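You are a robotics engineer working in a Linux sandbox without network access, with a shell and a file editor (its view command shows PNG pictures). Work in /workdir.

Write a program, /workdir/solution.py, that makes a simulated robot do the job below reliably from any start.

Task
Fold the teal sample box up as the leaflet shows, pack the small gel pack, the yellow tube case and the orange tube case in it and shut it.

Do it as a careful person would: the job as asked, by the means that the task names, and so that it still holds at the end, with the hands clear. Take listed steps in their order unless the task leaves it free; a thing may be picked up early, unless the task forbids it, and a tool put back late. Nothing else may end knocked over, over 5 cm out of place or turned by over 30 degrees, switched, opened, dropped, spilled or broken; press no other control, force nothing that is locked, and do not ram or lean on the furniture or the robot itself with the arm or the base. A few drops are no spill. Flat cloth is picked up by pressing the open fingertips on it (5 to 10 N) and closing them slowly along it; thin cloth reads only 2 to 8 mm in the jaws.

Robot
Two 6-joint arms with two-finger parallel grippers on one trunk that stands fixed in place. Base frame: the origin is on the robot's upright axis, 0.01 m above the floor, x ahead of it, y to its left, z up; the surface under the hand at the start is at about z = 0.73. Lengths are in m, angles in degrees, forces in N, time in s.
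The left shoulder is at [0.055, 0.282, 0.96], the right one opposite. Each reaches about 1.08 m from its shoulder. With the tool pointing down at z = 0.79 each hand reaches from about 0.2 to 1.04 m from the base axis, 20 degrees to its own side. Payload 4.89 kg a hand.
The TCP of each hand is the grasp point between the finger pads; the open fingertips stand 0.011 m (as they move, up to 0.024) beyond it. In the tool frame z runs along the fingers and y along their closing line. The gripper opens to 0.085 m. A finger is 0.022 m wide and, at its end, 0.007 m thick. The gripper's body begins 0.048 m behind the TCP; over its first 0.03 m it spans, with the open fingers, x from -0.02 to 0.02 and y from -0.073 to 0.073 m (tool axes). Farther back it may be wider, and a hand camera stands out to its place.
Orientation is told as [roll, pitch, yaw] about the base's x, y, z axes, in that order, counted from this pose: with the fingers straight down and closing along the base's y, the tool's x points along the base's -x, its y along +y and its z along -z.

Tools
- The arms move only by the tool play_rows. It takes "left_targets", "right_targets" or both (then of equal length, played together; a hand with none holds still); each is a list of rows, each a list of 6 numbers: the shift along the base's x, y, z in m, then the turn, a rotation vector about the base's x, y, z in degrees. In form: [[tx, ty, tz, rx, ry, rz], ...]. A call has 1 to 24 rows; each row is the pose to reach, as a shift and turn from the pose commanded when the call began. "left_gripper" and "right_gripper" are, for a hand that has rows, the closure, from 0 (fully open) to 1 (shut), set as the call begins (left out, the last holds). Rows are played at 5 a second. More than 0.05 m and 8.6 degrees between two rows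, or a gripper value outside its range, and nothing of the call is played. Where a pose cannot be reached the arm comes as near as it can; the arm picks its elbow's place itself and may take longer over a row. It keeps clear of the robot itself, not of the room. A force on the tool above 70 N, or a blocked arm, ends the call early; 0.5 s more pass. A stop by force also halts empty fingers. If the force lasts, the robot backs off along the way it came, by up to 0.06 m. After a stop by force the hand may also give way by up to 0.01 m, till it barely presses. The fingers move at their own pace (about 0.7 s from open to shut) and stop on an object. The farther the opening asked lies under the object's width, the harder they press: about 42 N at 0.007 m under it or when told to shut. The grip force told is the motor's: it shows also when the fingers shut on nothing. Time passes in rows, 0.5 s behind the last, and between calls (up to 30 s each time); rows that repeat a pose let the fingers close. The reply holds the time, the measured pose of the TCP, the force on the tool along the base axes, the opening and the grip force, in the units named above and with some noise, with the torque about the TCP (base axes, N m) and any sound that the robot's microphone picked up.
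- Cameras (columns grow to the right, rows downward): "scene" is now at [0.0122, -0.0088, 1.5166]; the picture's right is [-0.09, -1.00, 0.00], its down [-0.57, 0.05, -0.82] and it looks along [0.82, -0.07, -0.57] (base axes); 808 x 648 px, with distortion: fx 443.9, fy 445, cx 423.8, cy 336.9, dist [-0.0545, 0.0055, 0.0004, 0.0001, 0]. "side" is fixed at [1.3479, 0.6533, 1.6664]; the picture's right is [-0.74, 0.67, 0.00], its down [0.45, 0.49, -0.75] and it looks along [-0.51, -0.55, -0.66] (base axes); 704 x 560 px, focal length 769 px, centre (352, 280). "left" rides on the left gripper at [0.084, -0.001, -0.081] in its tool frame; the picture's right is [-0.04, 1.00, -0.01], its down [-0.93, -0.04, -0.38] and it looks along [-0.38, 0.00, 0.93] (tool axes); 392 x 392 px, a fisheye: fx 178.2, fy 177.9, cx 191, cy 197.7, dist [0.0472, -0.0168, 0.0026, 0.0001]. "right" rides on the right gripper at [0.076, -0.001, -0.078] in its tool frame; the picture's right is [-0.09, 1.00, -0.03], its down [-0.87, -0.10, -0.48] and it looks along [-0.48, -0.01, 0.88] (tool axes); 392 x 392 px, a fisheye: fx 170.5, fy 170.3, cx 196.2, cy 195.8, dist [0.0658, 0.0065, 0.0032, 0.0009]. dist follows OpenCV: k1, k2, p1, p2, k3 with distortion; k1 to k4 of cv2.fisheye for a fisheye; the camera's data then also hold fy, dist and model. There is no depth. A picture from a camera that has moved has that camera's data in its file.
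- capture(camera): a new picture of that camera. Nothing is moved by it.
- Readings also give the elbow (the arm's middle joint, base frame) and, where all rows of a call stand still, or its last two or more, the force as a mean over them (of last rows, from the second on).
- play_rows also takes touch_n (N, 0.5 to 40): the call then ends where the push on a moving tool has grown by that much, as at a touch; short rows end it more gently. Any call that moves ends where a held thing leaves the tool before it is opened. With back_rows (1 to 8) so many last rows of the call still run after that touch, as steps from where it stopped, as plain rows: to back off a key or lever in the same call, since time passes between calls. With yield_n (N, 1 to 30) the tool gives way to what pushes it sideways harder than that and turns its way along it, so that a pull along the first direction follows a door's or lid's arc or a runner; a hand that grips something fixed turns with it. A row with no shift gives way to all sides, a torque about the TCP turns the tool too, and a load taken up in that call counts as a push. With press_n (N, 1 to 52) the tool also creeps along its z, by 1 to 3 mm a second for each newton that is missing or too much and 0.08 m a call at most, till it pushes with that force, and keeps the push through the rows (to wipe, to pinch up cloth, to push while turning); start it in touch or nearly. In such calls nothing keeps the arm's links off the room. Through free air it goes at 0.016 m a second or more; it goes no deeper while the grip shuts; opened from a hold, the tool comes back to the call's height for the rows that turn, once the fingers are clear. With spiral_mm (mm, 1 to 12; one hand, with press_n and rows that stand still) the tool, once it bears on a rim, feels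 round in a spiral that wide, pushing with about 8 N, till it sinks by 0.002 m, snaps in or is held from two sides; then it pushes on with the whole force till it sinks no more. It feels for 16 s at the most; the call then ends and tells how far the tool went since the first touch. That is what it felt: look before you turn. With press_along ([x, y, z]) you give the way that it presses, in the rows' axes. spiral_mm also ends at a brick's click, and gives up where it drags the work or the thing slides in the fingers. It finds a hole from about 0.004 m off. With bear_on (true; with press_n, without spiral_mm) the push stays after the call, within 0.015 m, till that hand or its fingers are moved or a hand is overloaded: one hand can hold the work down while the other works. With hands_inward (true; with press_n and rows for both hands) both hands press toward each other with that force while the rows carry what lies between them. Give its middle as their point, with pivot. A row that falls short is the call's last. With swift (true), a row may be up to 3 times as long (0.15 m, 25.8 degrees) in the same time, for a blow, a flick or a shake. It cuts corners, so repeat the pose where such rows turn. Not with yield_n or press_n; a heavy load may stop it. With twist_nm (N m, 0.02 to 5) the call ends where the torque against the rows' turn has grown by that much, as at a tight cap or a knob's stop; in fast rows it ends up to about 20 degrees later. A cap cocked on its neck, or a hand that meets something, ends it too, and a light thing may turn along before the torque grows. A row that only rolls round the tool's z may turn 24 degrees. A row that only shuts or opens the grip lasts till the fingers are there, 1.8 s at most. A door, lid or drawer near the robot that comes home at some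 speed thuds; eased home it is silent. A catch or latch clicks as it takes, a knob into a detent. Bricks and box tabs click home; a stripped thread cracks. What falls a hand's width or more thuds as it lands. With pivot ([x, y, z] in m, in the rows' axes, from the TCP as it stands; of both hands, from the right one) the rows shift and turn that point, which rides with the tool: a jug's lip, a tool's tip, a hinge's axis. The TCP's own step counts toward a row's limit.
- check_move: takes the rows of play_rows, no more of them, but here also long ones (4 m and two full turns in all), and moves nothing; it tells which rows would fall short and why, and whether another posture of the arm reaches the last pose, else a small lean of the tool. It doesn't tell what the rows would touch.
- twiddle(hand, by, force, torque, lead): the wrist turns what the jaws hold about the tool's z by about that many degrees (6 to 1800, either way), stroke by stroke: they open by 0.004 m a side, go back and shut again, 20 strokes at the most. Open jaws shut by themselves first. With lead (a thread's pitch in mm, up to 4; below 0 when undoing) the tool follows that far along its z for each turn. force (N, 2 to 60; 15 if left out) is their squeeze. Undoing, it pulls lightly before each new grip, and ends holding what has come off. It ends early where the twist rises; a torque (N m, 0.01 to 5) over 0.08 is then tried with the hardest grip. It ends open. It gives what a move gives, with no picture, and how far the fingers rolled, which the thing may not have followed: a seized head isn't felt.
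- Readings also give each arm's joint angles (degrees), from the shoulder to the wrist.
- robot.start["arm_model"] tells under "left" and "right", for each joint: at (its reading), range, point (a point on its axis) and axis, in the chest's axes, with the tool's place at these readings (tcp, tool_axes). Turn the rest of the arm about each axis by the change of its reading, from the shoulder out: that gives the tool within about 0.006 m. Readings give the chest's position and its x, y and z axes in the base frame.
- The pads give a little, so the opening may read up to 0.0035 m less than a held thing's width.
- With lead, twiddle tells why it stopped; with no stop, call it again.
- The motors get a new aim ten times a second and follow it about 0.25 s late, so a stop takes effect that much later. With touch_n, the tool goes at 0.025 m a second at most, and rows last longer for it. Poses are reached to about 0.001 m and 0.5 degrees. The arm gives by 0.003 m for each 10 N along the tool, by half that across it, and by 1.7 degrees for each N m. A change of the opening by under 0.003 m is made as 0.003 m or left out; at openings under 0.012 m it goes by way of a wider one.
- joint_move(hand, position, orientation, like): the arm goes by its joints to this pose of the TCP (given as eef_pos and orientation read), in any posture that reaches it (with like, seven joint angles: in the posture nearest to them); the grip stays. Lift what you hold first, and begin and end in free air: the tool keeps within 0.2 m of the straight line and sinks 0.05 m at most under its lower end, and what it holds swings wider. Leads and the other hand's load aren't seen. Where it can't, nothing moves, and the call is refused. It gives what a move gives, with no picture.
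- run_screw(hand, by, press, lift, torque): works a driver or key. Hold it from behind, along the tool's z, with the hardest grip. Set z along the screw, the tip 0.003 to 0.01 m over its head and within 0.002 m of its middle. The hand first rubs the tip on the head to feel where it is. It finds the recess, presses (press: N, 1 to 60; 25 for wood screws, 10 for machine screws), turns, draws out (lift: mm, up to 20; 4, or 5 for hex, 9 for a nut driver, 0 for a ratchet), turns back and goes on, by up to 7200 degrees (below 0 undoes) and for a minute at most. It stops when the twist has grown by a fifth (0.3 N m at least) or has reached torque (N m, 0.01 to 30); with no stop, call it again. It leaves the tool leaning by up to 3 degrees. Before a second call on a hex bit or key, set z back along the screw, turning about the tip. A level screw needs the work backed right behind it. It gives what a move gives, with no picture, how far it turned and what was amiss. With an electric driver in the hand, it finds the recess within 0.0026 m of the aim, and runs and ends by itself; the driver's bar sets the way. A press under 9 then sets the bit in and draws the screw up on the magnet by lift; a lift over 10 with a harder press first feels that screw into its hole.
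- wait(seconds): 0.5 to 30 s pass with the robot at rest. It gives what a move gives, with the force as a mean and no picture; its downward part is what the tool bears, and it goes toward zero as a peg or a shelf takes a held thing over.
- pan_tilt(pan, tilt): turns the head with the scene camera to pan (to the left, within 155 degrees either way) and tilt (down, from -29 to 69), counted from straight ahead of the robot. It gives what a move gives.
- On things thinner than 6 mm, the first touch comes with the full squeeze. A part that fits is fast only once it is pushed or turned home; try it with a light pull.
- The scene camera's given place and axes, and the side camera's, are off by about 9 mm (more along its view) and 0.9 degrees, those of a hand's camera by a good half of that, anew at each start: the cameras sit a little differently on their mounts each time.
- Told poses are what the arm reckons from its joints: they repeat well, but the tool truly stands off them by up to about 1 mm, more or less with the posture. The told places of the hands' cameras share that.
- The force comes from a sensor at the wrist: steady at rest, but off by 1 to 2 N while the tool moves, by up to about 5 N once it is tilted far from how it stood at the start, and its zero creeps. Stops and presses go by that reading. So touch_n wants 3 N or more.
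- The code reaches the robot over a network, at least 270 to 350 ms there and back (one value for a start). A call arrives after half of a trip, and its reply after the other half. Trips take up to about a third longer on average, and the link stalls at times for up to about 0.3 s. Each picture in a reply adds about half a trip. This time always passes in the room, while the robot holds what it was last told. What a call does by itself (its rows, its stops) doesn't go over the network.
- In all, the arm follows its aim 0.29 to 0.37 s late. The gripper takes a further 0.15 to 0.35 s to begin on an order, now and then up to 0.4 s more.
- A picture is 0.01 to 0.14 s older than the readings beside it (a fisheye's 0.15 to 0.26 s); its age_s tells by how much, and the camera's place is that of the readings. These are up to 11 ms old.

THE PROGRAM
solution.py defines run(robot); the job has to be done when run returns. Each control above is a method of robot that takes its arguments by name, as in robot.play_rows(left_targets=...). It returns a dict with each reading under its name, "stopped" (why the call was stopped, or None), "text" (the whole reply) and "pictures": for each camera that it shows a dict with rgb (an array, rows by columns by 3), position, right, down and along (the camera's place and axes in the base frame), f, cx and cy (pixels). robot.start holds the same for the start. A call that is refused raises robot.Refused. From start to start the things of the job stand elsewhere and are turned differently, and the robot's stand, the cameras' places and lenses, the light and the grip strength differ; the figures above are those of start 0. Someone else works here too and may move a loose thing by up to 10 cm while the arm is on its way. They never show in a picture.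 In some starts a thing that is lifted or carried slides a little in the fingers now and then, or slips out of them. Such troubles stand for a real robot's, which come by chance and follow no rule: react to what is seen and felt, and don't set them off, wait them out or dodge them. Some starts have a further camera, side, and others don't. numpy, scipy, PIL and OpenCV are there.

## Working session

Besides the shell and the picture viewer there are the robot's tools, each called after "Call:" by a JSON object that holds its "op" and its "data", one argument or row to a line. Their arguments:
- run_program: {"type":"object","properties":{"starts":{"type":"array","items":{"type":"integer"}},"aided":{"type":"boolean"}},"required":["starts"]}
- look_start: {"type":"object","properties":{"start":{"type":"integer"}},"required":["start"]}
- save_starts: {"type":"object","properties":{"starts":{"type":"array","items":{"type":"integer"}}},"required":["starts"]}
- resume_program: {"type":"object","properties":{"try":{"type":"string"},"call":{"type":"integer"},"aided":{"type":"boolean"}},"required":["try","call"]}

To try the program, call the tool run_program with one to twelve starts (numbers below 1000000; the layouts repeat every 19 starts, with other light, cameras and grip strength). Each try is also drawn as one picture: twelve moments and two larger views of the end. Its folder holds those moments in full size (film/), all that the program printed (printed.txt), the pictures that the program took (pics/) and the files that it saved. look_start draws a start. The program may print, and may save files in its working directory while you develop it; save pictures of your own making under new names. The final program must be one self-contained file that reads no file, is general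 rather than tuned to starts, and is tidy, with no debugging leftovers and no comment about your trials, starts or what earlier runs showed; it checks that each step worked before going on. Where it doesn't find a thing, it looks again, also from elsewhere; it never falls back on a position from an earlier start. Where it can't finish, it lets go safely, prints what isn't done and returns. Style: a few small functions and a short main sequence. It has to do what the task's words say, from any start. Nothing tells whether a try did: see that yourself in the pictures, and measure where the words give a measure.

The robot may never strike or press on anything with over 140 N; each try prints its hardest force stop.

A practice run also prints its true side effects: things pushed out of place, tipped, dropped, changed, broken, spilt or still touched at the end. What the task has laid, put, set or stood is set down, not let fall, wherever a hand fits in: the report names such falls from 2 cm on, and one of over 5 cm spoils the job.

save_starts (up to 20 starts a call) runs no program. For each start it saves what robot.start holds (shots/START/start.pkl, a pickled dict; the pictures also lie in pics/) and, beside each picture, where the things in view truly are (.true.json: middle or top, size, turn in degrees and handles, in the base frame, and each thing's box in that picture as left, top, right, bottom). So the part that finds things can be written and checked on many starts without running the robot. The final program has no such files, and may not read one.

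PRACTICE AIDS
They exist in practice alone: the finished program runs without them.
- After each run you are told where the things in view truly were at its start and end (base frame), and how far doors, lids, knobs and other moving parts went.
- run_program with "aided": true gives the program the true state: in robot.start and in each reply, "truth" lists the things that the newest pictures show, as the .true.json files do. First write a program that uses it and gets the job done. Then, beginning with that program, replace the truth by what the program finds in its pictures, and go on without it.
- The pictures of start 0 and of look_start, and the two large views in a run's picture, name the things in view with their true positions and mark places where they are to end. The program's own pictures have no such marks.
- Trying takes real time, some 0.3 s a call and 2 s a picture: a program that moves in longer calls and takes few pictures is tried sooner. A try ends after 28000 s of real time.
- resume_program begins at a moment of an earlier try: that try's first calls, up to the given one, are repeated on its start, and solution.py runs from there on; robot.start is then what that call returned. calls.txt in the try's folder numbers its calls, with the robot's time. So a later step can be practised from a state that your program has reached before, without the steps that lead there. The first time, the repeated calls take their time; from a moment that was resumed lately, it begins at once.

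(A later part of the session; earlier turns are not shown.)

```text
truly, parts that move: teal sample box left front ear turns from 90 (shut) to 0 (open) degrees: -0 at the start, -28.9 to 127.9 on the way, 89.6 at the end; teal sample box right side turns from 90 (shut) to 0 (open) degrees: 0 at the start, 0 to 149.6 on the way, 89.9 at the end; teal sample box right front ear turns from 90 (shut) to 0 (open) degrees: -0 at the start, -40.9 to 127.3 on the way, 89.6 at the end; teal sample box right back ear turns from 90 (shut) to 0 (open) degrees: 0 at the start, -40.8 to 164.2 on the way, 86.3 at the end; teal sample box left side turns from 90 (shut) to 0 (open) degrees: 0 at the start, 0 to 146.9 on the way, 90.6 at the end; teal sample box inner wall turns from 90 (shut) to 0 (open) degrees: 0 at the start, -1.6 to 108.6 on the way, 92.6 at the end; teal sample box wall top turns from 90 (shut) to 0 (open) degrees: -0 at the start, -0 to 98.3 on the way, 86.5 at the end; teal sample box front wall turns from 90 (shut) to 0 (open) degrees: -0 at the start, -0 to 90.6 on the way, 89.4 at the end
Stopped in pack: the small gel pack does not come to lie in the box.
Not done: packing it, shutting it.

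start 90: the program ran to its end; ended at 643 s after 320 calls; force stops 0; side effects: none; picture: runs/064_start90/film.png
truly, at the start (base frame, m): teal sample box middle [0.639, 0.115, 0.75], turned -94.0 degrees; small gel pack middle [0.609, 0.324, 0.757]; teal sample box inside top [0.64, 0.115, 0.751], turned -94.0 degrees; yellow tube case middle [0.737, -0.097, 0.759], turned 2.0 degrees; orange tube case middle [0.641, -0.125, 0.759], turned 129.0 degrees; teal sample box left side middle [0.647, 0.229, 0.75], turned to 0.0 degrees (shut 90.0, open 0.0); teal sample box left front ear middle [0.561, 0.235, 0.75], turned to -0.0 degrees (shut 90.0, open 0.0); teal sample box left back ear middle [0.731, 0.222, 0.75], turned to 0.0 degrees (shut 90.0, open 0.0); teal sample box right front ear middle [0.543, 0.008, 0.75], turned to -0.0 degrees (shut 90.0, open 0.0); teal sample box right side middle [0.63, 0.001, 0.75], turned to 0.0 degrees (shut 90.0, open 0.0); teal sample box front wall middle [0.555, 0.121, 0.75], turned to -0.0 degrees (shut 90.0, open 0.0); teal sample box wall top middle [0.529, 0.123, 0.75], turned to -0.0 degrees (shut 90.0, open 0.0); teal sample box left lid wing middle [0.812, 0.205, 0.75], turned to 0.0 degrees (shut 90.0, open 0.0); teal sample box inner wall middle [0.503, 0.125, 0.75], turned to 0.0 degrees (shut 90.0, open 0.0); teal sample box right back ear middle [0.713, -0.005, 0.75], turned to 0.0 degrees (shut 90.0, open 0.0); teal sample box back wall middle [0.723, 0.108, 0.75], turned to -0.0 degrees (shut 90.0, open 0.0)
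truly, at the end (base frame, m): teal sample box middle [0.571, 0.119, 0.75], turned -94.0 degrees; small gel pack middle [0.581, 0.172, 0.761]; teal sample box inside top [0.573, 0.119, 0.751], turned -94.0 degrees; yellow tube case middle [0.57, 0.062, 0.762], turned -95.0 degrees; orange tube case middle [0.576, 0.116, 0.762], turned 86.0 degrees; teal sample box left side middle [0.578, 0.211, 0.773], turned to 90.1 degrees (shut 90.0, open 0.0); teal sample box left lid wing middle [0.582, 0.204, 0.778], turned to 97.1 degrees (shut 90.0, open 0.0); teal sample box left front ear middle [0.518, 0.186, 0.772], turned to 89.6 degrees (shut 90.0, open 0.0); teal sample box wall top middle [0.513, 0.124, 0.795], turned to 89.8 degrees (shut 90.0, open 0.0); teal sample box left back ear middle [0.634, 0.181, 0.772], turned to 89.4 degrees (shut 90.0, open 0.0); teal sample box lid flap middle [0.521, 0.123, 0.776], turned to 86.5 degrees (shut 90.0, open 0.0); teal sample box front wall middle [0.51, 0.124, 0.773], turned to 89.3 degrees (shut 90.0, open 0.0); teal sample box inner wall middle [0.517, 0.123, 0.773], turned to 89.3 degrees (shut 90.0, open 0.0); teal sample box lid middle [0.578, 0.119, 0.795], turned to 93.0 degrees (shut 90.0, open 0.0); teal sample box back wall middle [0.634, 0.115, 0.773], turned to 87.2 degrees (shut 90.0, open 0.0); teal sample box right front ear middle [0.509, 0.061, 0.772], turned to 89.6 degrees (shut 90.0, open 0.0)
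truly, parts that move: teal sample box left side turns from 90 (shut) to 0 (open) degrees: 0 at the start, 0 to 149.8 on the way, 90.1 at the end; teal sample box left front ear turns from 90 (shut) to 0 (open) degrees: -0 at the start, -41.3 to 127.2 on the way, 89.6 at the end; teal sample box left back ear turns from 90 (shut) to 0 (open) degrees: 0 at the start, -41.3 to 166.6 on the way, 89.4 at the end; teal sample box right front ear turns from 90 (shut) to 0 (open) degrees: -0 at the start, -42.3 to 125.6 on the way, 89.6 at the end; teal sample box right side turns from 90 (shut) to 0 (open) degrees: 0 at the start, 0 to 150 on the way, 89.9 at the end; teal sample box front wall turns from 90 (shut) to 0 (open) degrees: -0 at the start, -0 to 90.6 on the way, 89.3 at the end; teal sample box wall top turns from 90 (shut) to 0 (open) degrees: -0 at the start, -0 to 98.6 on the way, 89.8 at the end; teal sample box left lid wing turns from 90 (shut) to 0 (open) degrees: 0 at the start, 0 to 172 on the way, 97.1 at the end

start 91: the program ran to its end; ended at 600 s after 306 calls; force stops 0; side effects: none; picture: runs/064_start91/film.png
truly, at the start (base frame, m): teal sample box middle [0.592, 0.093, 0.747], turned -78.0 degrees; small gel pack middle [0.558, 0.314, 0.755]; teal sample box inside top [0.594, 0.094, 0.749], turned -78.0 degrees; yellow tube case middle [0.74, -0.157, 0.756], turned -3.0 degrees; orange tube case middle [0.627, -0.159, 0.756], turned -73.0 degrees; teal sample box right front ear middle [0.531, -0.036, 0.747], turned to -0.0 degrees (shut 90.0, open 0.0); teal sample box right side middle [0.616, -0.018, 0.747], turned to 0.0 degrees (shut 90.0, open 0.0); teal sample box left side middle [0.568,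 0.205, 0.747], turned to 0.0 degrees (shut 90.0, open 0.0); teal sample box left back ear middle [0.65, 0.222, 0.747], turned to 0.0 degrees (shut 90.0, open 0.0); teal sample box left front ear middle [0.484, 0.187, 0.747], turned to -0.0 degrees (shut 90.0, open 0.0); teal sample box right back ear middle [0.697, -0.001, 0.747], turned to 0.0 degrees (shut 90.0, open 0.0); teal sample box front wall middle [0.51, 0.076, 0.747], turned to -0.0 degrees (shut 90.0, open 0.0); teal sample box wall top middle [0.484, 0.07, 0.747], turned to -0.0 degrees (shut 90.0, open 0.0); teal sample box inner wall middle [0.459, 0.065, 0.747], turned to 0.0 degrees (shut 90.0, open 0.0); teal sample box left lid wing middle [0.733, 0.229, 0.747], turned to 0.0 degrees (shut 90.0, open 0.0); teal sample box back wall middle [0.674, 0.111, 0.747], turned to -0.0 degrees (shut 90.0, open 0.0)
truly, at the end (base frame, m): teal sample box middle [0.527, 0.08, 0.747], turned -78.0 degrees; small gel pack middle [0.52, 0.134, 0.758]; teal sample box inside top [0.529, 0.08, 0.749], turned -78.0 degrees; yellow tube case middle [0.543, 0.026, 0.759], turned -78.0 degrees; orange tube case middle [0.532, 0.078, 0.759], turned -78.0 degrees; teal sample box left side middle [0.507, 0.169, 0.77], turned to 89.8 degrees (shut 90.0, open 0.0); teal sample box left lid wing middle [0.513, 0.164, 0.775], turned to 96.5 degrees (shut 90.0, open 0.0); teal sample box left back ear middle [0.57, 0.157, 0.77], turned to 89.4 degrees (shut 90.0, open 0.0); teal sample box left front ear middle [0.456, 0.129, 0.77], turned to 89.6 degrees (shut 90.0, open 0.0); teal sample box lid middle [0.534, 0.081, 0.792], turned to 93.1 degrees (shut 90.0, open 0.0); teal sample box wall top middle [0.47, 0.067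, 0.792], turned to 88.0 degrees (shut 90.0, open 0.0); teal lab t-shirt middle [0.778, 0.548, 0.792], its own corners (two of the hem, then the upper outer ends) [[0.811, 0.648, 0.747], [0.796, 0.616, 0.747], [0.73, 0.641, 0.776], [0.744, 0.641, 0.75]], the middle of its top edge [0.761, 0.488, 0.824], 12% lying open; teal sample box back wall middle [0.588, 0.093, 0.77], turned to 87.2 degrees (shut 90.0, open 0.0); teal sample box lid flap middle [0.478, 0.069, 0.773], turned to 86.4 degrees (shut 90.0, open 0.0); teal sample box inner wall middle [0.474, 0.068, 0.77], turned to 91.1 degrees (shut 90.0, open 0.0); teal sample box front wall middle [0.467, 0.066, 0.77], turned to 89.3 degrees (shut 90.0, open 0.0)
truly, parts that move: teal sample box right front ear turns from 90 (shut) to 0 (open) degrees: -0 at the start, -39.6 to 126 on the way, 89.6 at the end; teal sample box right side turns from 90 (shut) to 0 (open) degrees: 0 at the start, 0 to 149.3 on the way, 90.2 at the end; teal sample box left side turns from 90 (shut) to 0 (open) degrees: 0 at the start, 0 to 151.3 on the way, 89.8 at the end; teal sample box left back ear turns from 90 (shut) to 0 (open) degrees: 0 at the start, -47.5 to 167.2 on the way, 89.4 at the end; teal sample box left front ear turns from 90 (shut) to 0 (open) degrees: -0 at the start, -47.6 to 128.9 on the way, 89.6 at the end; teal sample box right back ear turns from 90 (shut) to 0 (open) degrees: 0 at the start, -39.5 to 165.8 on the way, 89.4 at the end; teal sample box front wall turns from 90 (shut) to 0 (open) degrees: -0 at the start, -0 to 90.6 on the way, 89.3 at the end; teal sample box wall top turns from 90 (shut) to 0 (open) degrees: -0 at the start, -0 to 98.5 on the way, 88 at the end

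start 92: the program ran to its end; ended at 693 s after 356 calls; force stops 0; side effects: none; picture: runs/064_start92/film.png
truly, at the start (base frame, m): teal sample box middle [0.651, 0.208, 0.747], turned -64.0 degrees; small gel pack middle [0.617, 0.404, 0.756]; teal sample box inside top [0.652, 0.208, 0.749], turned -64.0 degrees; yellow tube case middle [0.751, -0.049, 0.757], turned -169.0 degrees; orange tube case middle [0.577, -0.072, 0.757], turned 55.0 degrees; teal sample box left side middle [0.601, 0.31, 0.747], turned to 0.0 degrees (shut 90.0, open 0.0); teal sample box left front ear middle [0.523, 0.272, 0.747], turned to -0.0 degrees (shut 90.0, open 0.0); teal sample box left back ear middle [0.676, 0.347, 0.747], turned to 0.0 degrees (shut 90.0, open 0.0); teal sample box front wall middle [0.575, 0.171, 0.747], turned to -0.0 degrees (shut 90.0, open 0.0); teal sample box wall top middle [0.552, 0.159, 0.747], turned to -0.0 degrees (shut 90.0, open 0.0); teal sample box inner wall middle [0.529, 0.148, 0.747], turned to 0.0 degrees (shut 90.0, open 0.0); teal sample box back wall middle [0.726, 0.245, 0.747], turned to -0.0 degrees (shut 90.0, open 0.0); teal sample box left lid wing middle [0.754, 0.374, 0.747], turned to 0.0 degrees (shut 90.0, open 0.0); teal sample box right front ear middle [0.623, 0.067, 0.747], turned to -0.0 degrees (shut 90.0, open 0.0); teal sample box lid middle [0.797, 0.28, 0.747], turned to -0.0 degrees (shut 90.0, open 0.0); teal sample box right side middle [0.701, 0.105, 0.747], turned to 0.0 degrees (shut 90.0, open 0.0)
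truly, at the end (base frame, m): teal sample box middle [0.602, 0.181, 0.747], turned -61.0 degrees; small gel pack middle [0.58, 0.231, 0.759]; teal sample box inside top [0.603, 0.181, 0.749], turned -61.0 degrees; yellow tube case middle [0.631, 0.13, 0.76], turned 118.0 degrees; orange tube case middle [0.605, 0.177, 0.76], turned -62.0 degrees; teal sample box left lid wing middle [0.613, 0.283, 0.836], turned to 96.1 degrees (shut 90.0, open 0.0); teal sample box left side middle [0.558, 0.261, 0.77], turned to 89.9 degrees (shut 90.0, open 0.0); teal sample box lid flap middle [0.642, 0.202, 0.902], turned to 43.6 degrees (shut 90.0, open 0.0); teal sample box left back ear middle [0.622, 0.267, 0.77], turned to 88.3 degrees (shut 90.0, open 0.0); teal sample box left front ear middle [0.52, 0.208, 0.77], turned to 89.6 degrees (shut 90.0, open 0.0); teal sample box lid middle [0.668, 0.217, 0.838], turned to 52.7 degrees (shut 90.0, open 0.0); teal sample box wall top middle [0.55, 0.153, 0.793], turned to 86.7 degrees (shut 90.0, open 0.0); teal sample box inner wall middle [0.554, 0.154, 0.771], turned to 92.4 degrees (shut 90.0, open 0.0); teal sample box front wall middle [0.548, 0.151, 0.77], turned to 89.4 degrees (shut 90.0, open 0.0); teal sample box back wall middle [0.668, 0.217, 0.765], turned to 51.9 degrees (shut 90.0, open 0.0); teal sample box right lid wing middle [0.694, 0.134, 0.836], turned to 96.4 degrees (shut 90.0, open 0.0)
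truly, parts that move: teal sample box left side turns from 90 (shut) to 0 (open) degrees: 0 at the start, 0 to 149.4 on the way, 89.9 at the end; teal sample box left front ear turns from 90 (shut) to 0 (open) degrees: -0 at the start, -40.1 to 128.9 on the way, 89.6 at the end; teal sample box left back ear turns from 90 (shut) to 0 (open) degrees: 0 at the start, -40 to 166.7 on the way, 88.3 at the end; teal sample box front wall turns from 90 (shut) to 0 (open) degrees: -0 at the start, -0 to 90.6 on the way, 89.4 at the end; teal sample box wall top turns from 90 (shut) to 0 (open) degrees: -0 at the start, -0 to 98.3 on the way, 86.7 at the end; teal sample box inner wall turns from 90 (shut) to 0 (open) degrees: 0 at the start, -1.5 to 108.8 on the way, 92.4 at the end; teal sample box back wall turns from 90 (shut) to 0 (open) degrees: -0 at the start, -0.2 to 90.6 on the way, 51.9 at the end; teal sample box left lid wing turns from 90 (shut) to 0 (open) degrees: 0 at the start, 0 to 172 on the way, 96.1 at the end
Stopped in shut_box: the lid does not stay shut.
Not done: shutting it.

start 93: the program ran to its end; ended at 598 s after 306 calls; force stops 0; side effects: none; picture: runs/064_start93/film.png
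truly, at the start (base frame, m): teal sample box middle [0.707, 0.027, 0.749], turned -74.0 degrees; small gel pack middle [0.628, 0.237, 0.757]; teal sample box inside top [0.709, 0.027, 0.75], turned -74.0 degrees; yellow tube case middle [0.647, -0.21, 0.758], turned -172.0 degrees; orange tube case middle [0.801, -0.181, 0.758], turned -18.0 degrees; teal sample box left side middle [0.675, 0.136, 0.749], turned to 0.0 degrees (shut 90.0, open 0.0); teal sample box left back ear middle [0.756, 0.16, 0.749], turned to 0.0 degrees (shut 90.0, open 0.0); teal sample box left front ear middle [0.592, 0.112, 0.749], turned to -0.0 degrees (shut 90.0, open 0.0); teal sample box left lid wing middle [0.838, 0.173, 0.749], turned to 0.0 degrees (shut 90.0, open 0.0); teal sample box right front ear middle [0.656, -0.107, 0.749], turned to -0.0 degrees (shut 90.0, open 0.0); teal lab t-shirt middle [0.835, 0.47, 0.793], its own corners (two of the hem, then the upper outer ends) [[0.871, 0.569, 0.749], [0.855, 0.537, 0.749], [0.79, 0.565, 0.778], [0.804, 0.564, 0.751]], the middle of its top edge [0.816, 0.41, 0.826], 12% lying open; teal sample box inner wall middle [0.577, -0.011, 0.749], turned to 0.0 degrees (shut 90.0, open 0.0); teal sample box wall top middle [0.602, -0.004, 0.749], turned to -0.0 degrees (shut 90.0, open 0.0); teal sample box back wall middle [0.788, 0.051, 0.749], turned to -0.0 degrees (shut 90.0, open 0.0); teal sample box front wall middle [0.626, 0.003, 0.749], turned to -0.0 degrees (shut 90.0, open 0.0); teal sample box right side middle [0.739, -0.083, 0.749], turned to 0.0 degrees (shut 90.0, open 0.0)
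truly, at the end (base frame, m): teal sample box middle [0.644, 0.007, 0.749], turned -73.0 degrees; small gel pack middle [0.634, 0.06, 0.76]; teal sample box inside top [0.646, 0.007, 0.75], turned -73.0 degrees; yellow tube case middle [0.665, -0.046, 0.761], turned 106.0 degrees; orange tube case middle [0.649, 0.006, 0.761], turned -74.0 degrees; teal sample box left side middle [0.618, 0.095, 0.772], turned to 89.8 degrees (shut 90.0, open 0.0); teal sample box left lid wing middle [0.624, 0.09, 0.777], turned to 96.5 degrees (shut 90.0, open 0.0); teal lab t-shirt middle [0.835, 0.47, 0.793], its own corners (two of the hem, then the upper outer ends) [[0.871, 0.569, 0.749], [0.855, 0.537, 0.749], [0.79, 0.565, 0.778], [0.804, 0.564, 0.751]], the middle of its top edge [0.816, 0.41, 0.826], 12% lying open; teal sample box right front ear middle [0.606, -0.07, 0.771], turned to 89.6 degrees (shut 90.0, open 0.0); teal sample box left front ear middle [0.57, 0.051, 0.772], turned to 89.6 degrees (shut 90.0, open 0.0); teal sample box left back ear middle [0.681, 0.087, 0.772], turned to 89.4 degrees (shut 90.0, open 0.0); teal sample box right side middle [0.67, -0.081, 0.772], turned to 90.2 degrees (shut 90.0, open 0.0); teal sample box right lid wing middle [0.673, -0.073, 0.777], turned to 96.6 degrees (shut 90.0, open 0.0); teal sample box wall top middle [0.588, -0.01, 0.795], turned to 81.5 degrees (shut 90.0, open 0.0)
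truly, parts that move: teal sample box left side turns from 90 (shut) to 0 (open) degrees: 0 at the start, 0 to 149.1 on the way, 89.8 at the end; teal sample box left back ear turns from 90 (shut) to 0 (open) degrees: 0 at the start, -38.5 to 165.3 on the way, 89.4 at the end; teal sample box left front ear turns from 90 (shut) to 0 (open) degrees: -0 at the start, -38.5 to 127.4 on the way, 89.6 at the end; teal sample box left lid wing turns from 90 (shut) to 0 (open) degrees: 0 at the start, 0 to 172 on the way, 96.5 at the end; teal sample box right front ear turns from 90 (shut) to 0 (open) degrees: -0 at the start, -38.7 to 128 on the way, 89.6 at the end; teal sample box inner wall turns from 90 (shut) to 0 (open) degrees: 0 at the start, -0.9 to 108.9 on the way, 97.5 at the end; teal sample box wall top turns from 90 (shut) to 0 (open) degrees: -0 at the start, -0 to 98.6 on the way, 81.5 at the end; teal sample box back wall turns from 90 (shut) to 0 (open) degrees: -0 at the start, -0.2 to 90.6 on the way, 87.2 at the end

start 94: the program ran to its end; ended at 653 s after 321 calls; force stops 0; side effects: none; picture: runs/064_start94/film.png
truly, at the start (base frame, m): teal sample box middle [0.693, 0.144, 0.739], turned -84.0 degrees; small gel pack middle [0.621, 0.329, 0.748]; teal sample box inside top [0.694, 0.144, 0.741], turned -84.0 degrees; yellow tube case middle [0.623, -0.169, 0.748], turned -8.0 degrees; orange tube case middle [0.76, -0.146, 0.748], turned 113.0 degrees; teal sample box left side middle [0.68, 0.257, 0.739], turned to 0.0 degrees (shut 90.0, open 0.0); teal sample box left front ear middle [0.593, 0.247, 0.739], turned to -0.0 degrees (shut 90.0, open 0.0); teal sample box left back ear middle [0.763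, 0.266, 0.739], turned to 0.0 degrees (shut 90.0, open 0.0); teal sample box front wall middle [0.609, 0.134, 0.739], turned to -0.0 degrees (shut 90.0, open 0.0); teal sample box back wall middle [0.776, 0.153, 0.739], turned to -0.0 degrees (shut 90.0, open 0.0); teal sample box left lid wing middle [0.846, 0.265, 0.739], turned to 0.0 degrees (shut 90.0, open 0.0); teal sample box wall top middle [0.583, 0.131, 0.739], turned to -0.0 degrees (shut 90.0, open 0.0); teal sample box inner wall middle [0.558, 0.129, 0.739], turned to 0.0 degrees (shut 90.0, open 0.0); teal sample box right front ear middle [0.619, 0.021, 0.739], turned to -0.0 degrees (shut 90.0, open 0.0); teal sample box lid middle [0.855, 0.162, 0.739], turned to -0.0 degrees (shut 90.0, open 0.0); teal sample box right side middle [0.705, 0.03, 0.739], turned to 0.0 degrees (shut 90.0, open 0.0)
truly, at the end (base frame, m): teal sample box middle [0.629, 0.133, 0.739], turned -83.0 degrees; small gel pack middle [0.625, 0.188, 0.751]; teal sample box inside top [0.631, 0.133, 0.741], turned -83.0 degrees; yellow tube case middle [0.644, 0.077, 0.751], turned -83.0 degrees; orange tube case middle [0.633, 0.132, 0.751], turned 96.0 degrees; teal sample box left side middle [0.618, 0.224, 0.762], turned to 90.3 degrees (shut 90.0, open 0.0); teal sample box left lid wing middle [0.623, 0.218, 0.768], turned to 96.4 degrees (shut 90.0, open 0.0); teal sample box left front ear middle [0.564, 0.188, 0.762], turned to 89.6 degrees (shut 90.0, open 0.0); teal sample box wall top middle [0.571, 0.126, 0.785], turned to 85.1 degrees (shut 90.0, open 0.0); teal sample box left back ear middle [0.679, 0.206, 0.761], turned to 89.4 degrees (shut 90.0, open 0.0); teal sample box lid flap middle [0.579, 0.127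, 0.766], turned to 86.7 degrees (shut 90.0, open 0.0); teal sample box front wall middle [0.568, 0.125, 0.762], turned to 89.4 degrees (shut 90.0, open 0.0); teal sample box inner wall middle [0.575, 0.126, 0.763], turned to 93.9 degrees (shut 90.0, open 0.0); teal sample box lid middle [0.636, 0.134, 0.784], turned to 92.8 degrees (shut 90.0, open 0.0); teal sample box back wall middle [0.691, 0.141, 0.762], turned to 87.2 degrees (shut 90.0, open 0.0); teal sample box right front ear middle [0.579, 0.063, 0.762], turned to 89.6 degrees (shut 90.0, open 0.0)
truly, parts that move: teal sample box left side turns from 90 (shut) to 0 (open) degrees: 0 at the start, 0 to 149.4 on the way, 90.3 at the end; teal sample box left front ear turns from 90 (shut) to 0 (open) degrees: -0 at the start, -40 to 127.9 on the way, 89.6 at the end; teal sample box left back ear turns from 90 (shut) to 0 (open) degrees: 0 at the start, -39.9 to 165.7 on the way, 89.4 at the end; teal sample box front wall turns from 90 (shut) to 0 (open) degrees: -0 at the start, -0 to 90.6 on the way, 89.4 at the end; teal sample box back wall turns from 90 (shut) to 0 (open) degrees: -0 at the start, -0.5 to 90.6 on the way, 87.2 at the end; teal sample box left lid wing turns from 90 (shut) to 0 (open) degrees: 0 at the start, 0 to 172 on the way, 96.4 at the end; teal sample box wall top turns from 90 (shut) to 0 (open) degrees: -0 at the start, -0 to 98.5 on the way, 85.1 at the end; teal sample box inner wall turns from 90 (shut) to 0 (open) degrees: 0 at the start, -1.5 to 109.1 on the way, 93.9 at the end

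start 95: the program ran to its end; ended at 612 s after 312 calls; force stops 0; side effects: none; picture: runs/064_start95/film.png
truly, at the start (base frame, m): teal sample box middle [0.756, 0.012, 0.732], turned -100.0 degrees; small gel pack middle [0.74, 0.238, 0.739]; teal sample box inside top [0.757, 0.012, 0.733], turned -100.0 degrees; yellow tube case middle [0.891, -0.203, 0.741], turned -7.0 degrees; orange tube case middle [0.666, -0.204, 0.741], turned -158.0 degrees; teal sample box right front ear middle [0.65, -0.084, 0.732], turned to -0.0 degrees (shut 90.0, open 0.0); teal sample box left front ear middle [0.691, 0.14, 0.732], turned to -0.0 degrees (shut 90.0, open 0.0); teal sample box right side middle [0.735, -0.1, 0.732], turned to 0.0 degrees (shut 90.0, open 0.0); teal sample box left side middle [0.776, 0.125, 0.732], turned to 0.0 degrees (shut 90.0, open 0.0); teal sample box inner wall middle [0.622, 0.037, 0.732], turned to 0.0 degrees (shut 90.0, open 0.0); teal sample box wall top middle [0.647, 0.032, 0.732], turned to -0.0 degrees (shut 90.0, open 0.0); teal sample box front wall middle [0.673, 0.028, 0.732], turned to -0.0 degrees (shut 90.0, open 0.0); teal sample box right back ear middle [0.817, -0.115, 0.732], turned to 0.0 degrees (shut 90.0, open 0.0); teal sample box left back ear middle [0.858, 0.109, 0.732], turned to 0.0 degrees (shut 90.0, open 0.0)
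truly, at the end (base frame, m): teal sample box middle [0.689, 0.023, 0.732], turned -101.0 degrees; small gel pack middle [0.705, 0.073, 0.742]; teal sample box inside top [0.691, 0.022, 0.733], turned -101.0 degrees; yellow tube case middle [0.682, -0.037, 0.744], turned -102.0 degrees; orange tube case middle [0.694, 0.018, 0.744], turned 79.0 degrees; teal sample box left front ear middle [0.644, 0.096, 0.754], turned to 89.6 degrees (shut 90.0, open 0.0); teal sample box left side middle [0.706, 0.112, 0.754], turned to 90.4 degrees (shut 90.0, open 0.0); teal sample box left lid wing middle [0.71, 0.105, 0.76], turned to 97.0 degrees (shut 90.0, open 0.0); teal sample box wall top middle [0.631, 0.034, 0.777], turned to 84.6 degrees (shut 90.0, open 0.0); teal sample box right side middle [0.671, -0.067, 0.754], turned to 89.8 degrees (shut 90.0, open 0.0)
truly, parts that move: teal sample box right front ear turns from 90 (shut) to 0 (open) degrees: -0 at the start, -29.5 to 127.1 on the way, 89.6 at the end; teal sample box left front ear turns from 90 (shut) to 0 (open) degrees: -0 at the start, -38.9 to 127.4 on the way, 89.6 at the end; teal sample box right side turns from 90 (shut) to 0 (open) degrees: 0 at the start, 0 to 147 on the way, 89.8 at the end; teal sample box left side turns from 90 (shut) to 0 (open) degrees: 0 at the start, 0 to 149.2 on the way, 90.4 at the end; teal sample box inner wall turns from 90 (shut) to 0 (open) degrees: 0 at the start, -1.6 to 109.2 on the way, 94.4 at the end; teal sample box wall top turns from 90 (shut) to 0 (open) degrees: -0 at the start, -0 to 98.2 on the way, 84.6 at the end; teal sample box front wall turns from 90 (shut) to 0 (open) degrees: -0 at the start, -0 to 90.6 on the way, 89.4 at the end; teal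 sample box right back ear turns from 90 (shut) to 0 (open) degrees: 0 at the start, -29.4 to 167 on the way, 89.4 at the end

start 96: the program ran to its end; ended at 679 s after 328 calls; force stops 0; side effects: none; picture: runs/064_start96/film.png
truly, at the start (base frame, m): teal sample box middle [0.701, 0.084, 0.733], turned -120.0 degrees; small gel pack middle [0.698, 0.306, 0.74]; teal sample box inside top [0.703, 0.083, 0.734], turned -120.0 degrees; yellow tube case middle [0.68, -0.154, 0.741], turned 62.0 degrees; orange tube case middle [0.83, -0.162, 0.741], turned 169.0 degrees; teal sample box left front ear middle [0.684, 0.226, 0.733], turned to -0.0 degrees (shut 90.0, open 0.0); teal sample box inner wall middle [0.584, 0.152, 0.733], turned to 0.0 degrees (shut 90.0, open 0.0); teal sample box wall top middle [0.606, 0.139, 0.733], turned to -0.0 degrees (shut 90.0, open 0.0); teal sample box front wall middle [0.629, 0.126, 0.733], turned to -0.0 degrees (shut 90.0, open 0.0); teal sample box left side middle [0.759, 0.182, 0.733], turned to 0.0 degrees (shut 90.0, open 0.0); teal sample box right side middle [0.644, -0.015, 0.733], turned to 0.0 degrees (shut 90.0, open 0.0); teal sample box right front ear middle [0.569, 0.029, 0.733], turned to -0.0 degrees (shut 90.0, open 0.0); teal sample box right back ear middle [0.716, -0.057, 0.733], turned to 0.0 degrees (shut 90.0, open 0.0); teal sample box left back ear middle [0.831, 0.14, 0.733], turned to 0.0 degrees (shut 90.0, open 0.0); teal sample box back wall middle [0.774, 0.041, 0.733], turned to -0.0 degrees (shut 90.0, open 0.0); teal sample box right lid wing middle [0.792, -0.09, 0.733], turned to 0.0 degrees (shut 90.0, open 0.0)
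truly, at the end (base frame, m): teal sample box middle [0.644, 0.12, 0.733], turned -120.0 degrees; small gel pack middle [0.679, 0.164, 0.744]; teal sample box inside top [0.646, 0.119, 0.734], turned -120.0 degrees; yellow tube case middle [0.621, 0.067, 0.744], turned 59.0 degrees; orange tube case middle [0.649, 0.114, 0.744], turned 60.0 degrees; teal sample box left front ear middle [0.626, 0.204, 0.755], turned to 89.6 degrees (shut 90.0, open 0.0); teal sample box wall top middle [0.594, 0.15, 0.778], turned to 87.8 degrees (shut 90.0, open 0.0); teal sample box front wall middle [0.591, 0.152, 0.755], turned to 89.3 degrees (shut 90.0, open 0.0); teal sample box inner wall middle [0.597, 0.148, 0.756], turned to 91.2 degrees (shut 90.0, open 0.0); teal sample box lid flap middle [0.601, 0.146, 0.76], turned to 86.8 degrees (shut 90.0, open 0.0); teal sample box left side middle [0.691, 0.199, 0.755], turned to 90.4 degrees (shut 90.0, open 0.0); teal sample box left lid wing middle [0.691, 0.191, 0.761], turned to 97.1 degrees (shut 90.0, open 0.0); teal sample box right front ear middle [0.562, 0.096, 0.755], turned to 89.6 degrees (shut 90.0, open 0.0); teal sample box lid middle [0.65, 0.117, 0.778], turned to 92.7 degrees (shut 90.0, open 0.0); teal sample box left back ear middle [0.728, 0.147, 0.755], turned to 89.4 degrees (shut 90.0, open 0.0); teal sample box right lid wing middle [0.605, 0.045, 0.761], turned to 97.0 degrees (shut 90.0, open 0.0)
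truly, parts that move: teal sample box left front ear turns from 90 (shut) to 0 (open) degrees: -0 at the start, -39.3 to 126.5 on the way, 89.6 at the end; teal sample box inner wall turns from 90 (shut) to 0 (open) degrees: 0 at the start, -1.1 to 108.9 on the way, 91.2 at the end; teal sample box wall top turns from 90 (shut) to 0 (open) degrees: -0 at the start, -0 to 98.5 on the way, 87.8 at the end; teal sample box front wall turns from 90 (shut) to 0 (open) degrees: -0 at the start, -0 to 90.6 on the way, 89.3 at the end; teal sample box left side turns from 90 (shut) to 0 (open) degrees: 0 at the start, 0 to 149.3 on the way, 90.4 at the end; teal sample box right side turns from 90 (shut) to 0 (open) degrees: 0 at the start, 0 to 151.7 on the way, 89.9 at the end; teal sample box right front ear turns from 90 (shut) to 0 (open) degrees: -0 at the start, -49 to 127.8 on the way, 89.6 at the end; teal sample box right back ear turns from 90 (shut) to 0 (open) degrees: 0 at the start, -48.9 to 165.8 on the way, 89.4 at the end

start 97: the program ran to its end; ended at 662 s after 329 calls; force stops 0; side effects: none; picture: runs/064_start97/film.png
truly, at the start (base frame, m): teal sample box middle [0.709, 0.044, 0.739], turned -53.0 degrees; small gel pack middle [0.687, 0.228, 0.746]; teal sample box inside top [0.71, 0.045, 0.74], turned -53.0 degrees; yellow tube case middle [0.673, -0.23, 0.747], turned 22.0 degrees; orange tube case middle [0.878, -0.172, 0.747], turned -68.0 degrees; teal sample box left back ear middle [0.707, 0.185, 0.739], turned to 0.0 degrees (shut 90.0, open 0.0); teal sample box left side middle [0.64, 0.135, 0.739], turned to 0.0 degrees (shut 90.0, open 0.0); teal sample box left front ear middle [0.571, 0.082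, 0.739], turned to -0.0 degrees (shut 90.0, open 0.0); teal sample box left lid wing middle [0.779, 0.227, 0.739], turned to 0.0 degrees (shut 90.0, open 0.0); teal sample box back wall middle [0.776, 0.095, 0.739], turned to -0.0 degrees (shut 90.0, open 0.0); teal sample box right front ear middle [0.709, -0.099, 0.739], turned to -0.0 degrees (shut 90.0, open 0.0); teal sample box lid middle [0.839, 0.142, 0.739], turned to -0.0 degrees (shut 90.0, open 0.0); teal sample box front wall middle [0.642, -0.007, 0.739], turned to -0.0 degrees (shut 90.0, open 0.0); teal sample box wall top middle [0.621, -0.023, 0.739], turned to -0.0 degrees (shut 90.0, open 0.0); teal lab t-shirt middle [0.879, 0.492, 0.783], its own corners (two of the hem, then the upper outer ends) [[0.91, 0.594, 0.739], [0.896, 0.561, 0.739], [0.829, 0.585, 0.768], [0.843, 0.585, 0.741]], the middle of its top edge [0.864, 0.432, 0.816], 12% lying open; teal sample box inner wall middle [0.601, -0.038, 0.739], turned to 0.0 degrees (shut 90.0, open 0.0)
truly, at the end (base frame, m): teal sample box middle [0.657, 0.002, 0.739], turned -53.0 degrees; small gel pack middle [0.628, 0.05, 0.749]; teal sample box inside top [0.659, 0.003, 0.74], turned -53.0 degrees; yellow tube case middle [0.697, -0.042, 0.75], turned -53.0 degrees; orange tube case middle [0.663, 0.0, 0.75], turned -53.0 degrees; teal sample box left side middle [0.602, 0.075, 0.761], turned to 89.9 degrees (shut 90.0, open 0.0); teal sample box left lid wing middle [0.609, 0.072, 0.767], turned to 96.3 degrees (shut 90.0, open 0.0); teal sample box right front ear middle [0.649, -0.084, 0.761], turned to 89.6 degrees (shut 90.0, open 0.0); teal sample box left back ear middle [0.664, 0.09, 0.761], turned to 89.4 degrees (shut 90.0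, open 0.0); teal sample box wall top middle [0.611, -0.034, 0.784], turned to 86.0 degrees (shut 90.0, open 0.0); teal sample box front wall middle [0.608, -0.036, 0.761], turned to 89.3 degrees (shut 90.0, open 0.0)
truly, parts that move: teal sample box left back ear turns from 90 (shut) to 0 (open) degrees: 0 at the start, -36 to 166.3 on the way, 89.4 at the end; teal sample box left side turns from 90 (shut) to 0 (open) degrees: 0 at the start, 0 to 148.5 on the way, 89.9 at the end; teal sample box left front ear turns from 90 (shut) to 0 (open) degrees: -0 at the start, -36.1 to 127.4 on the way, 89.6 at the end; teal sample box left lid wing turns from 90 (shut) to 0 (open) degrees: 0 at the start, 0 to 172 on the way, 96.3 at the end; teal sample box back wall turns from 90 (shut) to 0 (open) degrees: -0 at the start, -0.1 to 90.6 on the way, 87.2 at the end; teal sample box right front ear turns from 90 (shut) to 0 (open) degrees: -0 at the start, -27.9 to 125.5 on the way, 89.6 at the end; teal sample box lid turns from 90 (shut) to 0 (open) degrees: -0 at the start, -0.2 to 93.2 on the way, 93.2 at the end; teal sample box front wall turns from 90 (shut) to 0 (open) degrees: -0 at the start, -0 to 90.6 on the way, 89.3 at the end

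start 103: the program ran to its end; ended at 613 s after 304 calls; force stops 0; side effects: none; picture: runs/064_start103/film.png
truly, at the start (base frame, m): teal sample box middle [0.621, 0.009, 0.747], turned -74.0 degrees; small gel pack middle [0.606, 0.213, 0.756]; teal sample box inside top [0.623, 0.01, 0.749], turned -74.0 degrees; yellow tube case middle [0.596, -0.227, 0.757], turned 145.0 degrees; orange tube case middle [0.748, -0.214, 0.757], turned -24.0 degrees; teal sample box left side middle [0.589, 0.119, 0.747], turned to 0.0 degrees (shut 90.0, open 0.0); teal sample box left front ear middle [0.506, 0.095, 0.747], turned to -0.0 degrees (shut 90.0, open 0.0); teal sample box left back ear middle [0.67, 0.142, 0.747], turned to 0.0 degrees (shut 90.0, open 0.0); teal sample box right side middle [0.653, -0.1, 0.747], turned to 0.0 degrees (shut 90.0, open 0.0); teal sample box right front ear middle [0.569, -0.124, 0.747], turned to -0.0 degrees (shut 90.0, open 0.0); teal sample box front wall middle [0.54, -0.014, 0.747], turned to -0.0 degrees (shut 90.0, open 0.0); teal sample box wall top middle [0.515, -0.021, 0.747], turned to -0.0 degrees (shut 90.0, open 0.0); teal sample box right back ear middle [0.733, -0.077, 0.747], turned to 0.0 degrees (shut 90.0, open 0.0); teal sample box inner wall middle [0.491, -0.028, 0.747], turned to 0.0 degrees (shut 90.0, open 0.0); teal sample box back wall middle [0.702, 0.033, 0.747], turned to -0.0 degrees (shut 90.0, open 0.0); teal sample box left lid wing middle [0.752, 0.155, 0.747], turned to 0.0 degrees (shut 90.0, open 0.0)
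truly, at the end (base frame, m): teal sample box middle [0.559, -0.011, 0.747], turned -74.0 degrees; small gel pack middle [0.548, 0.044, 0.759]; teal sample box inside top [0.56, -0.01, 0.749], turned -74.0 degrees; yellow tube case middle [0.577, -0.064, 0.76], turned 106.0 degrees; orange tube case middle [0.562, -0.011, 0.76], turned -74.0 degrees; teal sample box right side middle [0.584, -0.099, 0.77], turned to 90.1 degrees (shut 90.0, open 0.0); teal sample box right lid wing middle [0.586, -0.091, 0.776], turned to 97.5 degrees (shut 90.0, open 0.0); teal sample box left side middle [0.533, 0.077, 0.77], turned to 89.8 degrees (shut 90.0, open 0.0); teal sample box left lid wing middle [0.54, 0.072, 0.776], turned to 97.0 degrees (shut 90.0, open 0.0); teal lab t-shirt middle [0.814, 0.458, 0.792], its own corners (two of the hem, then the upper outer ends) [[0.851, 0.557, 0.748], [0.835, 0.526, 0.747], [0.769, 0.553, 0.777], [0.783, 0.552, 0.75]], the middle of its top edge [0.795, 0.399, 0.825], 12% lying open; teal sample box left back ear middle [0.597, 0.069, 0.77], turned to 89.4 degrees (shut 90.0, open 0.0); teal sample box wall top middle [0.502, -0.027, 0.793], turned to 87.7 degrees (shut 90.0, open 0.0); teal sample box left front ear middle [0.485, 0.034, 0.77], turned to 89.6 degrees (shut 90.0, open 0.0); teal sample box front wall middle [0.499, -0.028, 0.77], turned to 89.3 degrees (shut 90.0, open 0.0); teal sample box lid flap middle [0.51, -0.025, 0.773], turned to 86.4 degrees (shut 90.0, open 0.0); teal sample box inner wall middle [0.506, -0.026, 0.771], turned to 91.4 degrees (shut 90.0, open 0.0)
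truly, parts that move: teal sample box left side turns from 90 (shut) to 0 (open) degrees: 0 at the start, 0 to 151.2 on the way, 89.8 at the end; teal sample box left front ear turns from 90 (shut) to 0 (open) degrees: -0 at the start, -46.8 to 128.5 on the way, 89.6 at the end; teal sample box left back ear turns from 90 (shut) to 0 (open) degrees: 0 at the start, -46.8 to 165.3 on the way, 89.4 at the end; teal sample box right side turns from 90 (shut) to 0 (open) degrees: 0 at the start, 0 to 147.9 on the way, 90.1 at the end; teal sample box right front ear turns from 90 (shut) to 0 (open) degrees: -0 at the start, -33.7 to 127.8 on the way, 89.6 at the end; teal sample box front wall turns from 90 (shut) to 0 (open) degrees: -0 at the start, -0 to 90.6 on the way, 89.3 at the end; teal sample box wall top turns from 90 (shut) to 0 (open) degrees: -0 at the start, -0 to 98.6 on the way, 87.7 at the end; teal sample box right back ear turns from 90 (shut) to 0 (open) degrees: 0 at the start, -33.7 to 167.9 on the way, 89.4 at the end
```

```bash
cd /workdir; python3 dev/margins.py '064_*'; grep -H "up -142" runs/064_*/log.txt | cut -c10-100; grep -n "spot\|pack_one\|fit" runs/064_start89/log.txt | tail -42 | cut -c1-170
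```

```text
064_start103 {}
064_start87 {}
064_start88 {'pack_one/grip': 4} carry_in:slip
064_start89 {'edge_lifts': 8, 'pack_one/grip': 6}
064_start90 {'pack_one/grip': 4} carry_in:slip
064_start91 {}
064_start92 {'edge_lifts': 8}
064_start93 {}
064_start94 {'pack_one/grip': 4} carry_in:slip
064_start95 {'edge_lifts': 8}
064_start96 {'edge_lifts': 8, 'pack_one/grip': 4} carry_in:slip fitfail
064_start97 {'edge_lifts': 8}
edge_lifts [0.3 0.8 0.8 0.8 0.8 0.9] median 14.3 max 21.7
crease [3.9 4.3 4.3 4.3 4.3 4.4] median 7.9 max 11.6
fold_ear [6.2 6.6 6.6 6.7 6.9 7.3] median 8.4 max 13.9
fold_back_wall [5.9 6.1 6.7 6.9 7.1 7.2] median 7.2 max 7.7
press_lid [-0.2  0.3  0.4  0.5  0.6  0.6] median 0.6 max 1.0
up -142 max [0.97 0.99 0.94 0.9  0.83 0.84 0.8 ]
up -118 max [0.08 0.22 0.29 0.26 0.28 0.39 0.43]
start103/log.txt:      up -142 (0.63 0.73 0.74 0.80 0.83 0.81 0.52)
start103/log.txt:      up -142 (0.00 0.00 0.01 0.03 0.03 0.23 0.53)
start87/log.txt:      up -142 (0.80 0.81 0.80 0.86 0.83 0.78 0.51)
start87/log.txt:      up -142 (0.02 0.18 0.23 0.11 0.19 0.59 0.51)
start88/log.txt:      up -142 (0.91 0.99 0.94 0.90 0.78 0.64 0.69)
start88/log.txt:      up -142 (0.00 0.00 0.00 0.00 0.00 0.00 0.69)
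start89/log.txt:      up -142 (0.95 0.97 0.85 0.79 0.80 0.82 0.80)
start89/log.txt:      up -142 (0.00 0.01 0.03 0.08 0.02 0.13 0.79)
start90/log.txt:      up -142 (0.57 0.68 0.65 0.59 0.59 0.68 0.54)
start90/log.txt:      up -142 (0.00 0.00 0.01 0.02 0.02 0.01 0.53)
start91/log.txt:      up -142 (0.75 0.81 0.80 0.82 0.83 0.84 0.45)
start91/log.txt:      up -142 (0.00 0.00 0.00 0.00 0.00 0.37 0.39)
start92/log.txt:      up -142 (0.91 0.76 0.73 0.69 0.69 0.72 0.72)
start92/log.txt:      up -142 (0.03 0.26 0.27 0.30 0.09 0.12 0.73)
start92/log.txt:      up -142 (0.01 0.07 0.19 0.31 0.26 0.30 0.37)
start93/log.txt:      up -142 (0.84 0.94 0.76 0.71 0.71 0.72 0.66)
start93/log.txt:      up -142 (0.00 0.16 0.20 0.24 0.13 0.02 0.64)
start94/log.txt:      up -142 (0.93 0.97 0.82 0.78 0.78 0.79 0.76)
start94/log.txt:      up -142 (0.00 0.02 0.03 0.01 0.00 0.12 0.73)
start95/log.txt:      up -142 (0.97 0.97 0.90 0.87 0.67 0.65 0.64)
start95/log.txt:      up -142 (0.00 0.00 0.00 0.00 0.00 0.02 0.63)
start96/log.txt:      up -142 (0.89 0.86 0.85 0.84 0.71 0.69 0.67)
start96/log.txt:      up -142 (0.00 0.00 0.00 0.01 0.33 0.68 0.67)
start97/log.txt:      up -142 (0.89 0.85 0.84 0.80 0.75 0.69 0.63)
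start97/log.txt:      up -142 (0.00 0.00 0.00 0.00 0.25 0.66 0.63)
11:      spot scene yel (17 -246) y-1 82x39.8 ERR (2.6 0.3 10.5) y-0.3 (37 79 21)
12:      spot scene ora (99 -206) y-41 84x43.2 ERR (1.3 0.9 10.5) y-0.2 (37 79 21)
16:      fit True 25+22/47 27+17/44 0+0/0 moved (-0.1 0.1 0.1) ERR (1.2 0.4 0.0 -0.0)
29:      fit True 35+22/58 0+0/0 30+17/47 moved (0.0 -1.8 -0.2) ERR (1.2 0.4 0.0 0.0)
40:      fit True 37+20/59 0+0/0 27+15/42 moved (0.7 3.4 0.2) ERR (1.2 0.3 0.0 -0.1)
48:      fit True 32+20/54 0+0/0 28+17/45 moved (0.1 -0.2 -0.0) ERR (1.1 0.2 0.0 -0.0)
58:      fit True 26+22/48 27+16/43 0+0/0 moved (0.2 -0.3 -0.0) ERR (1.3 0.3 0.0 -0.0)
66:      fit True 26+22/48 26+17/43 0+0/0 moved (0.2 -0.1 -0.1) ERR (1.4 0.2 0.0 -0.0)
74:      fit True 26+22/48 26+17/43 0+0/0 moved (0.1 -0.2 -0.0) ERR (1.3 0.4 0.0 -0.0)
108:      fit True 26+31/58 0+12/12 0+12/12 moved (0.5 -0.1 0.3) ERR (0.8 -0.5 0.0 0.2)
117:      fit True 26+17/43 26+16/42 0+0/0 moved (0.5 0.5 -0.1) ERR (0.9 -0.5 0.0 -0.2)
166:      spot scene sma (-23 210) y6 81x42.9 (-468 126) y28 84x48.4 ERR (1.2 -1.2 9.5)
168:      spot left sma (-24 211) y4 76x44.1 ERR (-0.1 0.3 9.5)
177:      fit True 26+20/48 26+27/53 0+0/0 moved (1.0 -1.6 0.1) ERR (0.0 -0.3 0.0 -0.3)
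183:473.3 pack_one/grip L(5 53 95) F(0.1 0.2 0.0) w85.2 g0  
184:      fit True 26+31/58 26+32/58 0+0/0 moved (0.1 2.7 -0.0) ERR (0.6 -0.1 0.0 -0.1)
185:      spot left sma (6 58) y8 83x40.5 ERR (1.2 4.3 9.5)
187:      spot scene sma (18 55) y0 68x40.0 (-468 127) y29 85x47.4 ERR (12.0 1.4 12.5)
189:      spot left sma (7 56) y2 84x43.0 ERR (1.5 2.2 12.5)
191:      spot left sma (8 59) y8 85x42.0 ERR (2.8 5.0 12.5)
196:494.8 pack_one/grip L(8 59 95) F(0.4 -0.0 -0.3) w85.2 g0  
197:      fit True 26+30/58 26+32/58 0+0/0 moved (0.5 -2.3 0.1) ERR (0.7 -0.1 0.0 0.0)
199:      spot scene sma (18 55) y1 68x39.0 (-468 130) y28 83x47.6 ERR (12.3 0.9 12.5)
201:      spot left sma (7 56) y4 84x41.5 ERR (1.8 2.3 12.5)
203:      spot left sma (8 54) y-0 84x43.1 ERR (2.3 0.1 12.5)
208:516.5 pack_one/grip L(8 54 95) F(0.4 0.1 -0.3) w85.2 g0  
209:      fit True 26+31/58 26+32/58 0+0/0 moved (0.0 -0.2 -0.1) ERR (0.5 -0.2 0.0 -0.0)
211:      spot scene sma (18 55) y1 68x38.8 (-469 129) y29 84x48.3 ERR (12.5 2.2 12.5)
213:      spot left sma (8 54) y2 85x43.1 ERR (2.1 1.3 12.5)
215:      spot left sma (7 57) y6 82x41.2 ERR (1.8 3.5 12.5)
220:538.0 pack_one/grip L(7 56 95) F(0.4 -0.2 -0.4) w85.2 g0  
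221:      fit True 26+30/58 26+32/58 0+0/0 moved (0.3 0.0 0.0) ERR (0.2 -0.3 0.0 -0.1)
223:      spot scene sma (18 55) y1 68x38.8 (-469 129) y29 83x48.3 ERR (13.0 2.2 12.5)
225:      spot left sma (7 58) y8 84x42.0 ERR (2.4 4.9 12.5)
227:      spot left sma (7 58) y8 85x42.0 ERR (1.9 4.9 12.5)
232:559.5 pack_one/grip L(6 58 95) F(0.5 -0.5 -0.4) w85.2 g0  
233:      fit True 26+31/58 26+32/58 0+0/0 moved (-0.1 -0.2 -0.1) ERR (-0.2 -0.3 0.0 -0.3)
235:      spot scene sma (18 56) y1 68x38.4 (-468 130) y29 84x47.4 ERR (12.7 2.2 12.5)
237:      spot left sma (8 54) y0 84x43.3 ERR (2.3 0.6 12.5)
239:      spot left sma (8 57) y6 84x42.5 ERR (2.8 3.7 12.5)
244:580.7 pack_one/grip L(7 58 95) F(-0.0 0.1 -0.1) w85.2 g0  
245:      fit True 26+29/58 26+32/58 0+0/0 moved (0.3 -0.3 0.0) ERR (0.1 -0.4 0.0 -0.0)
```

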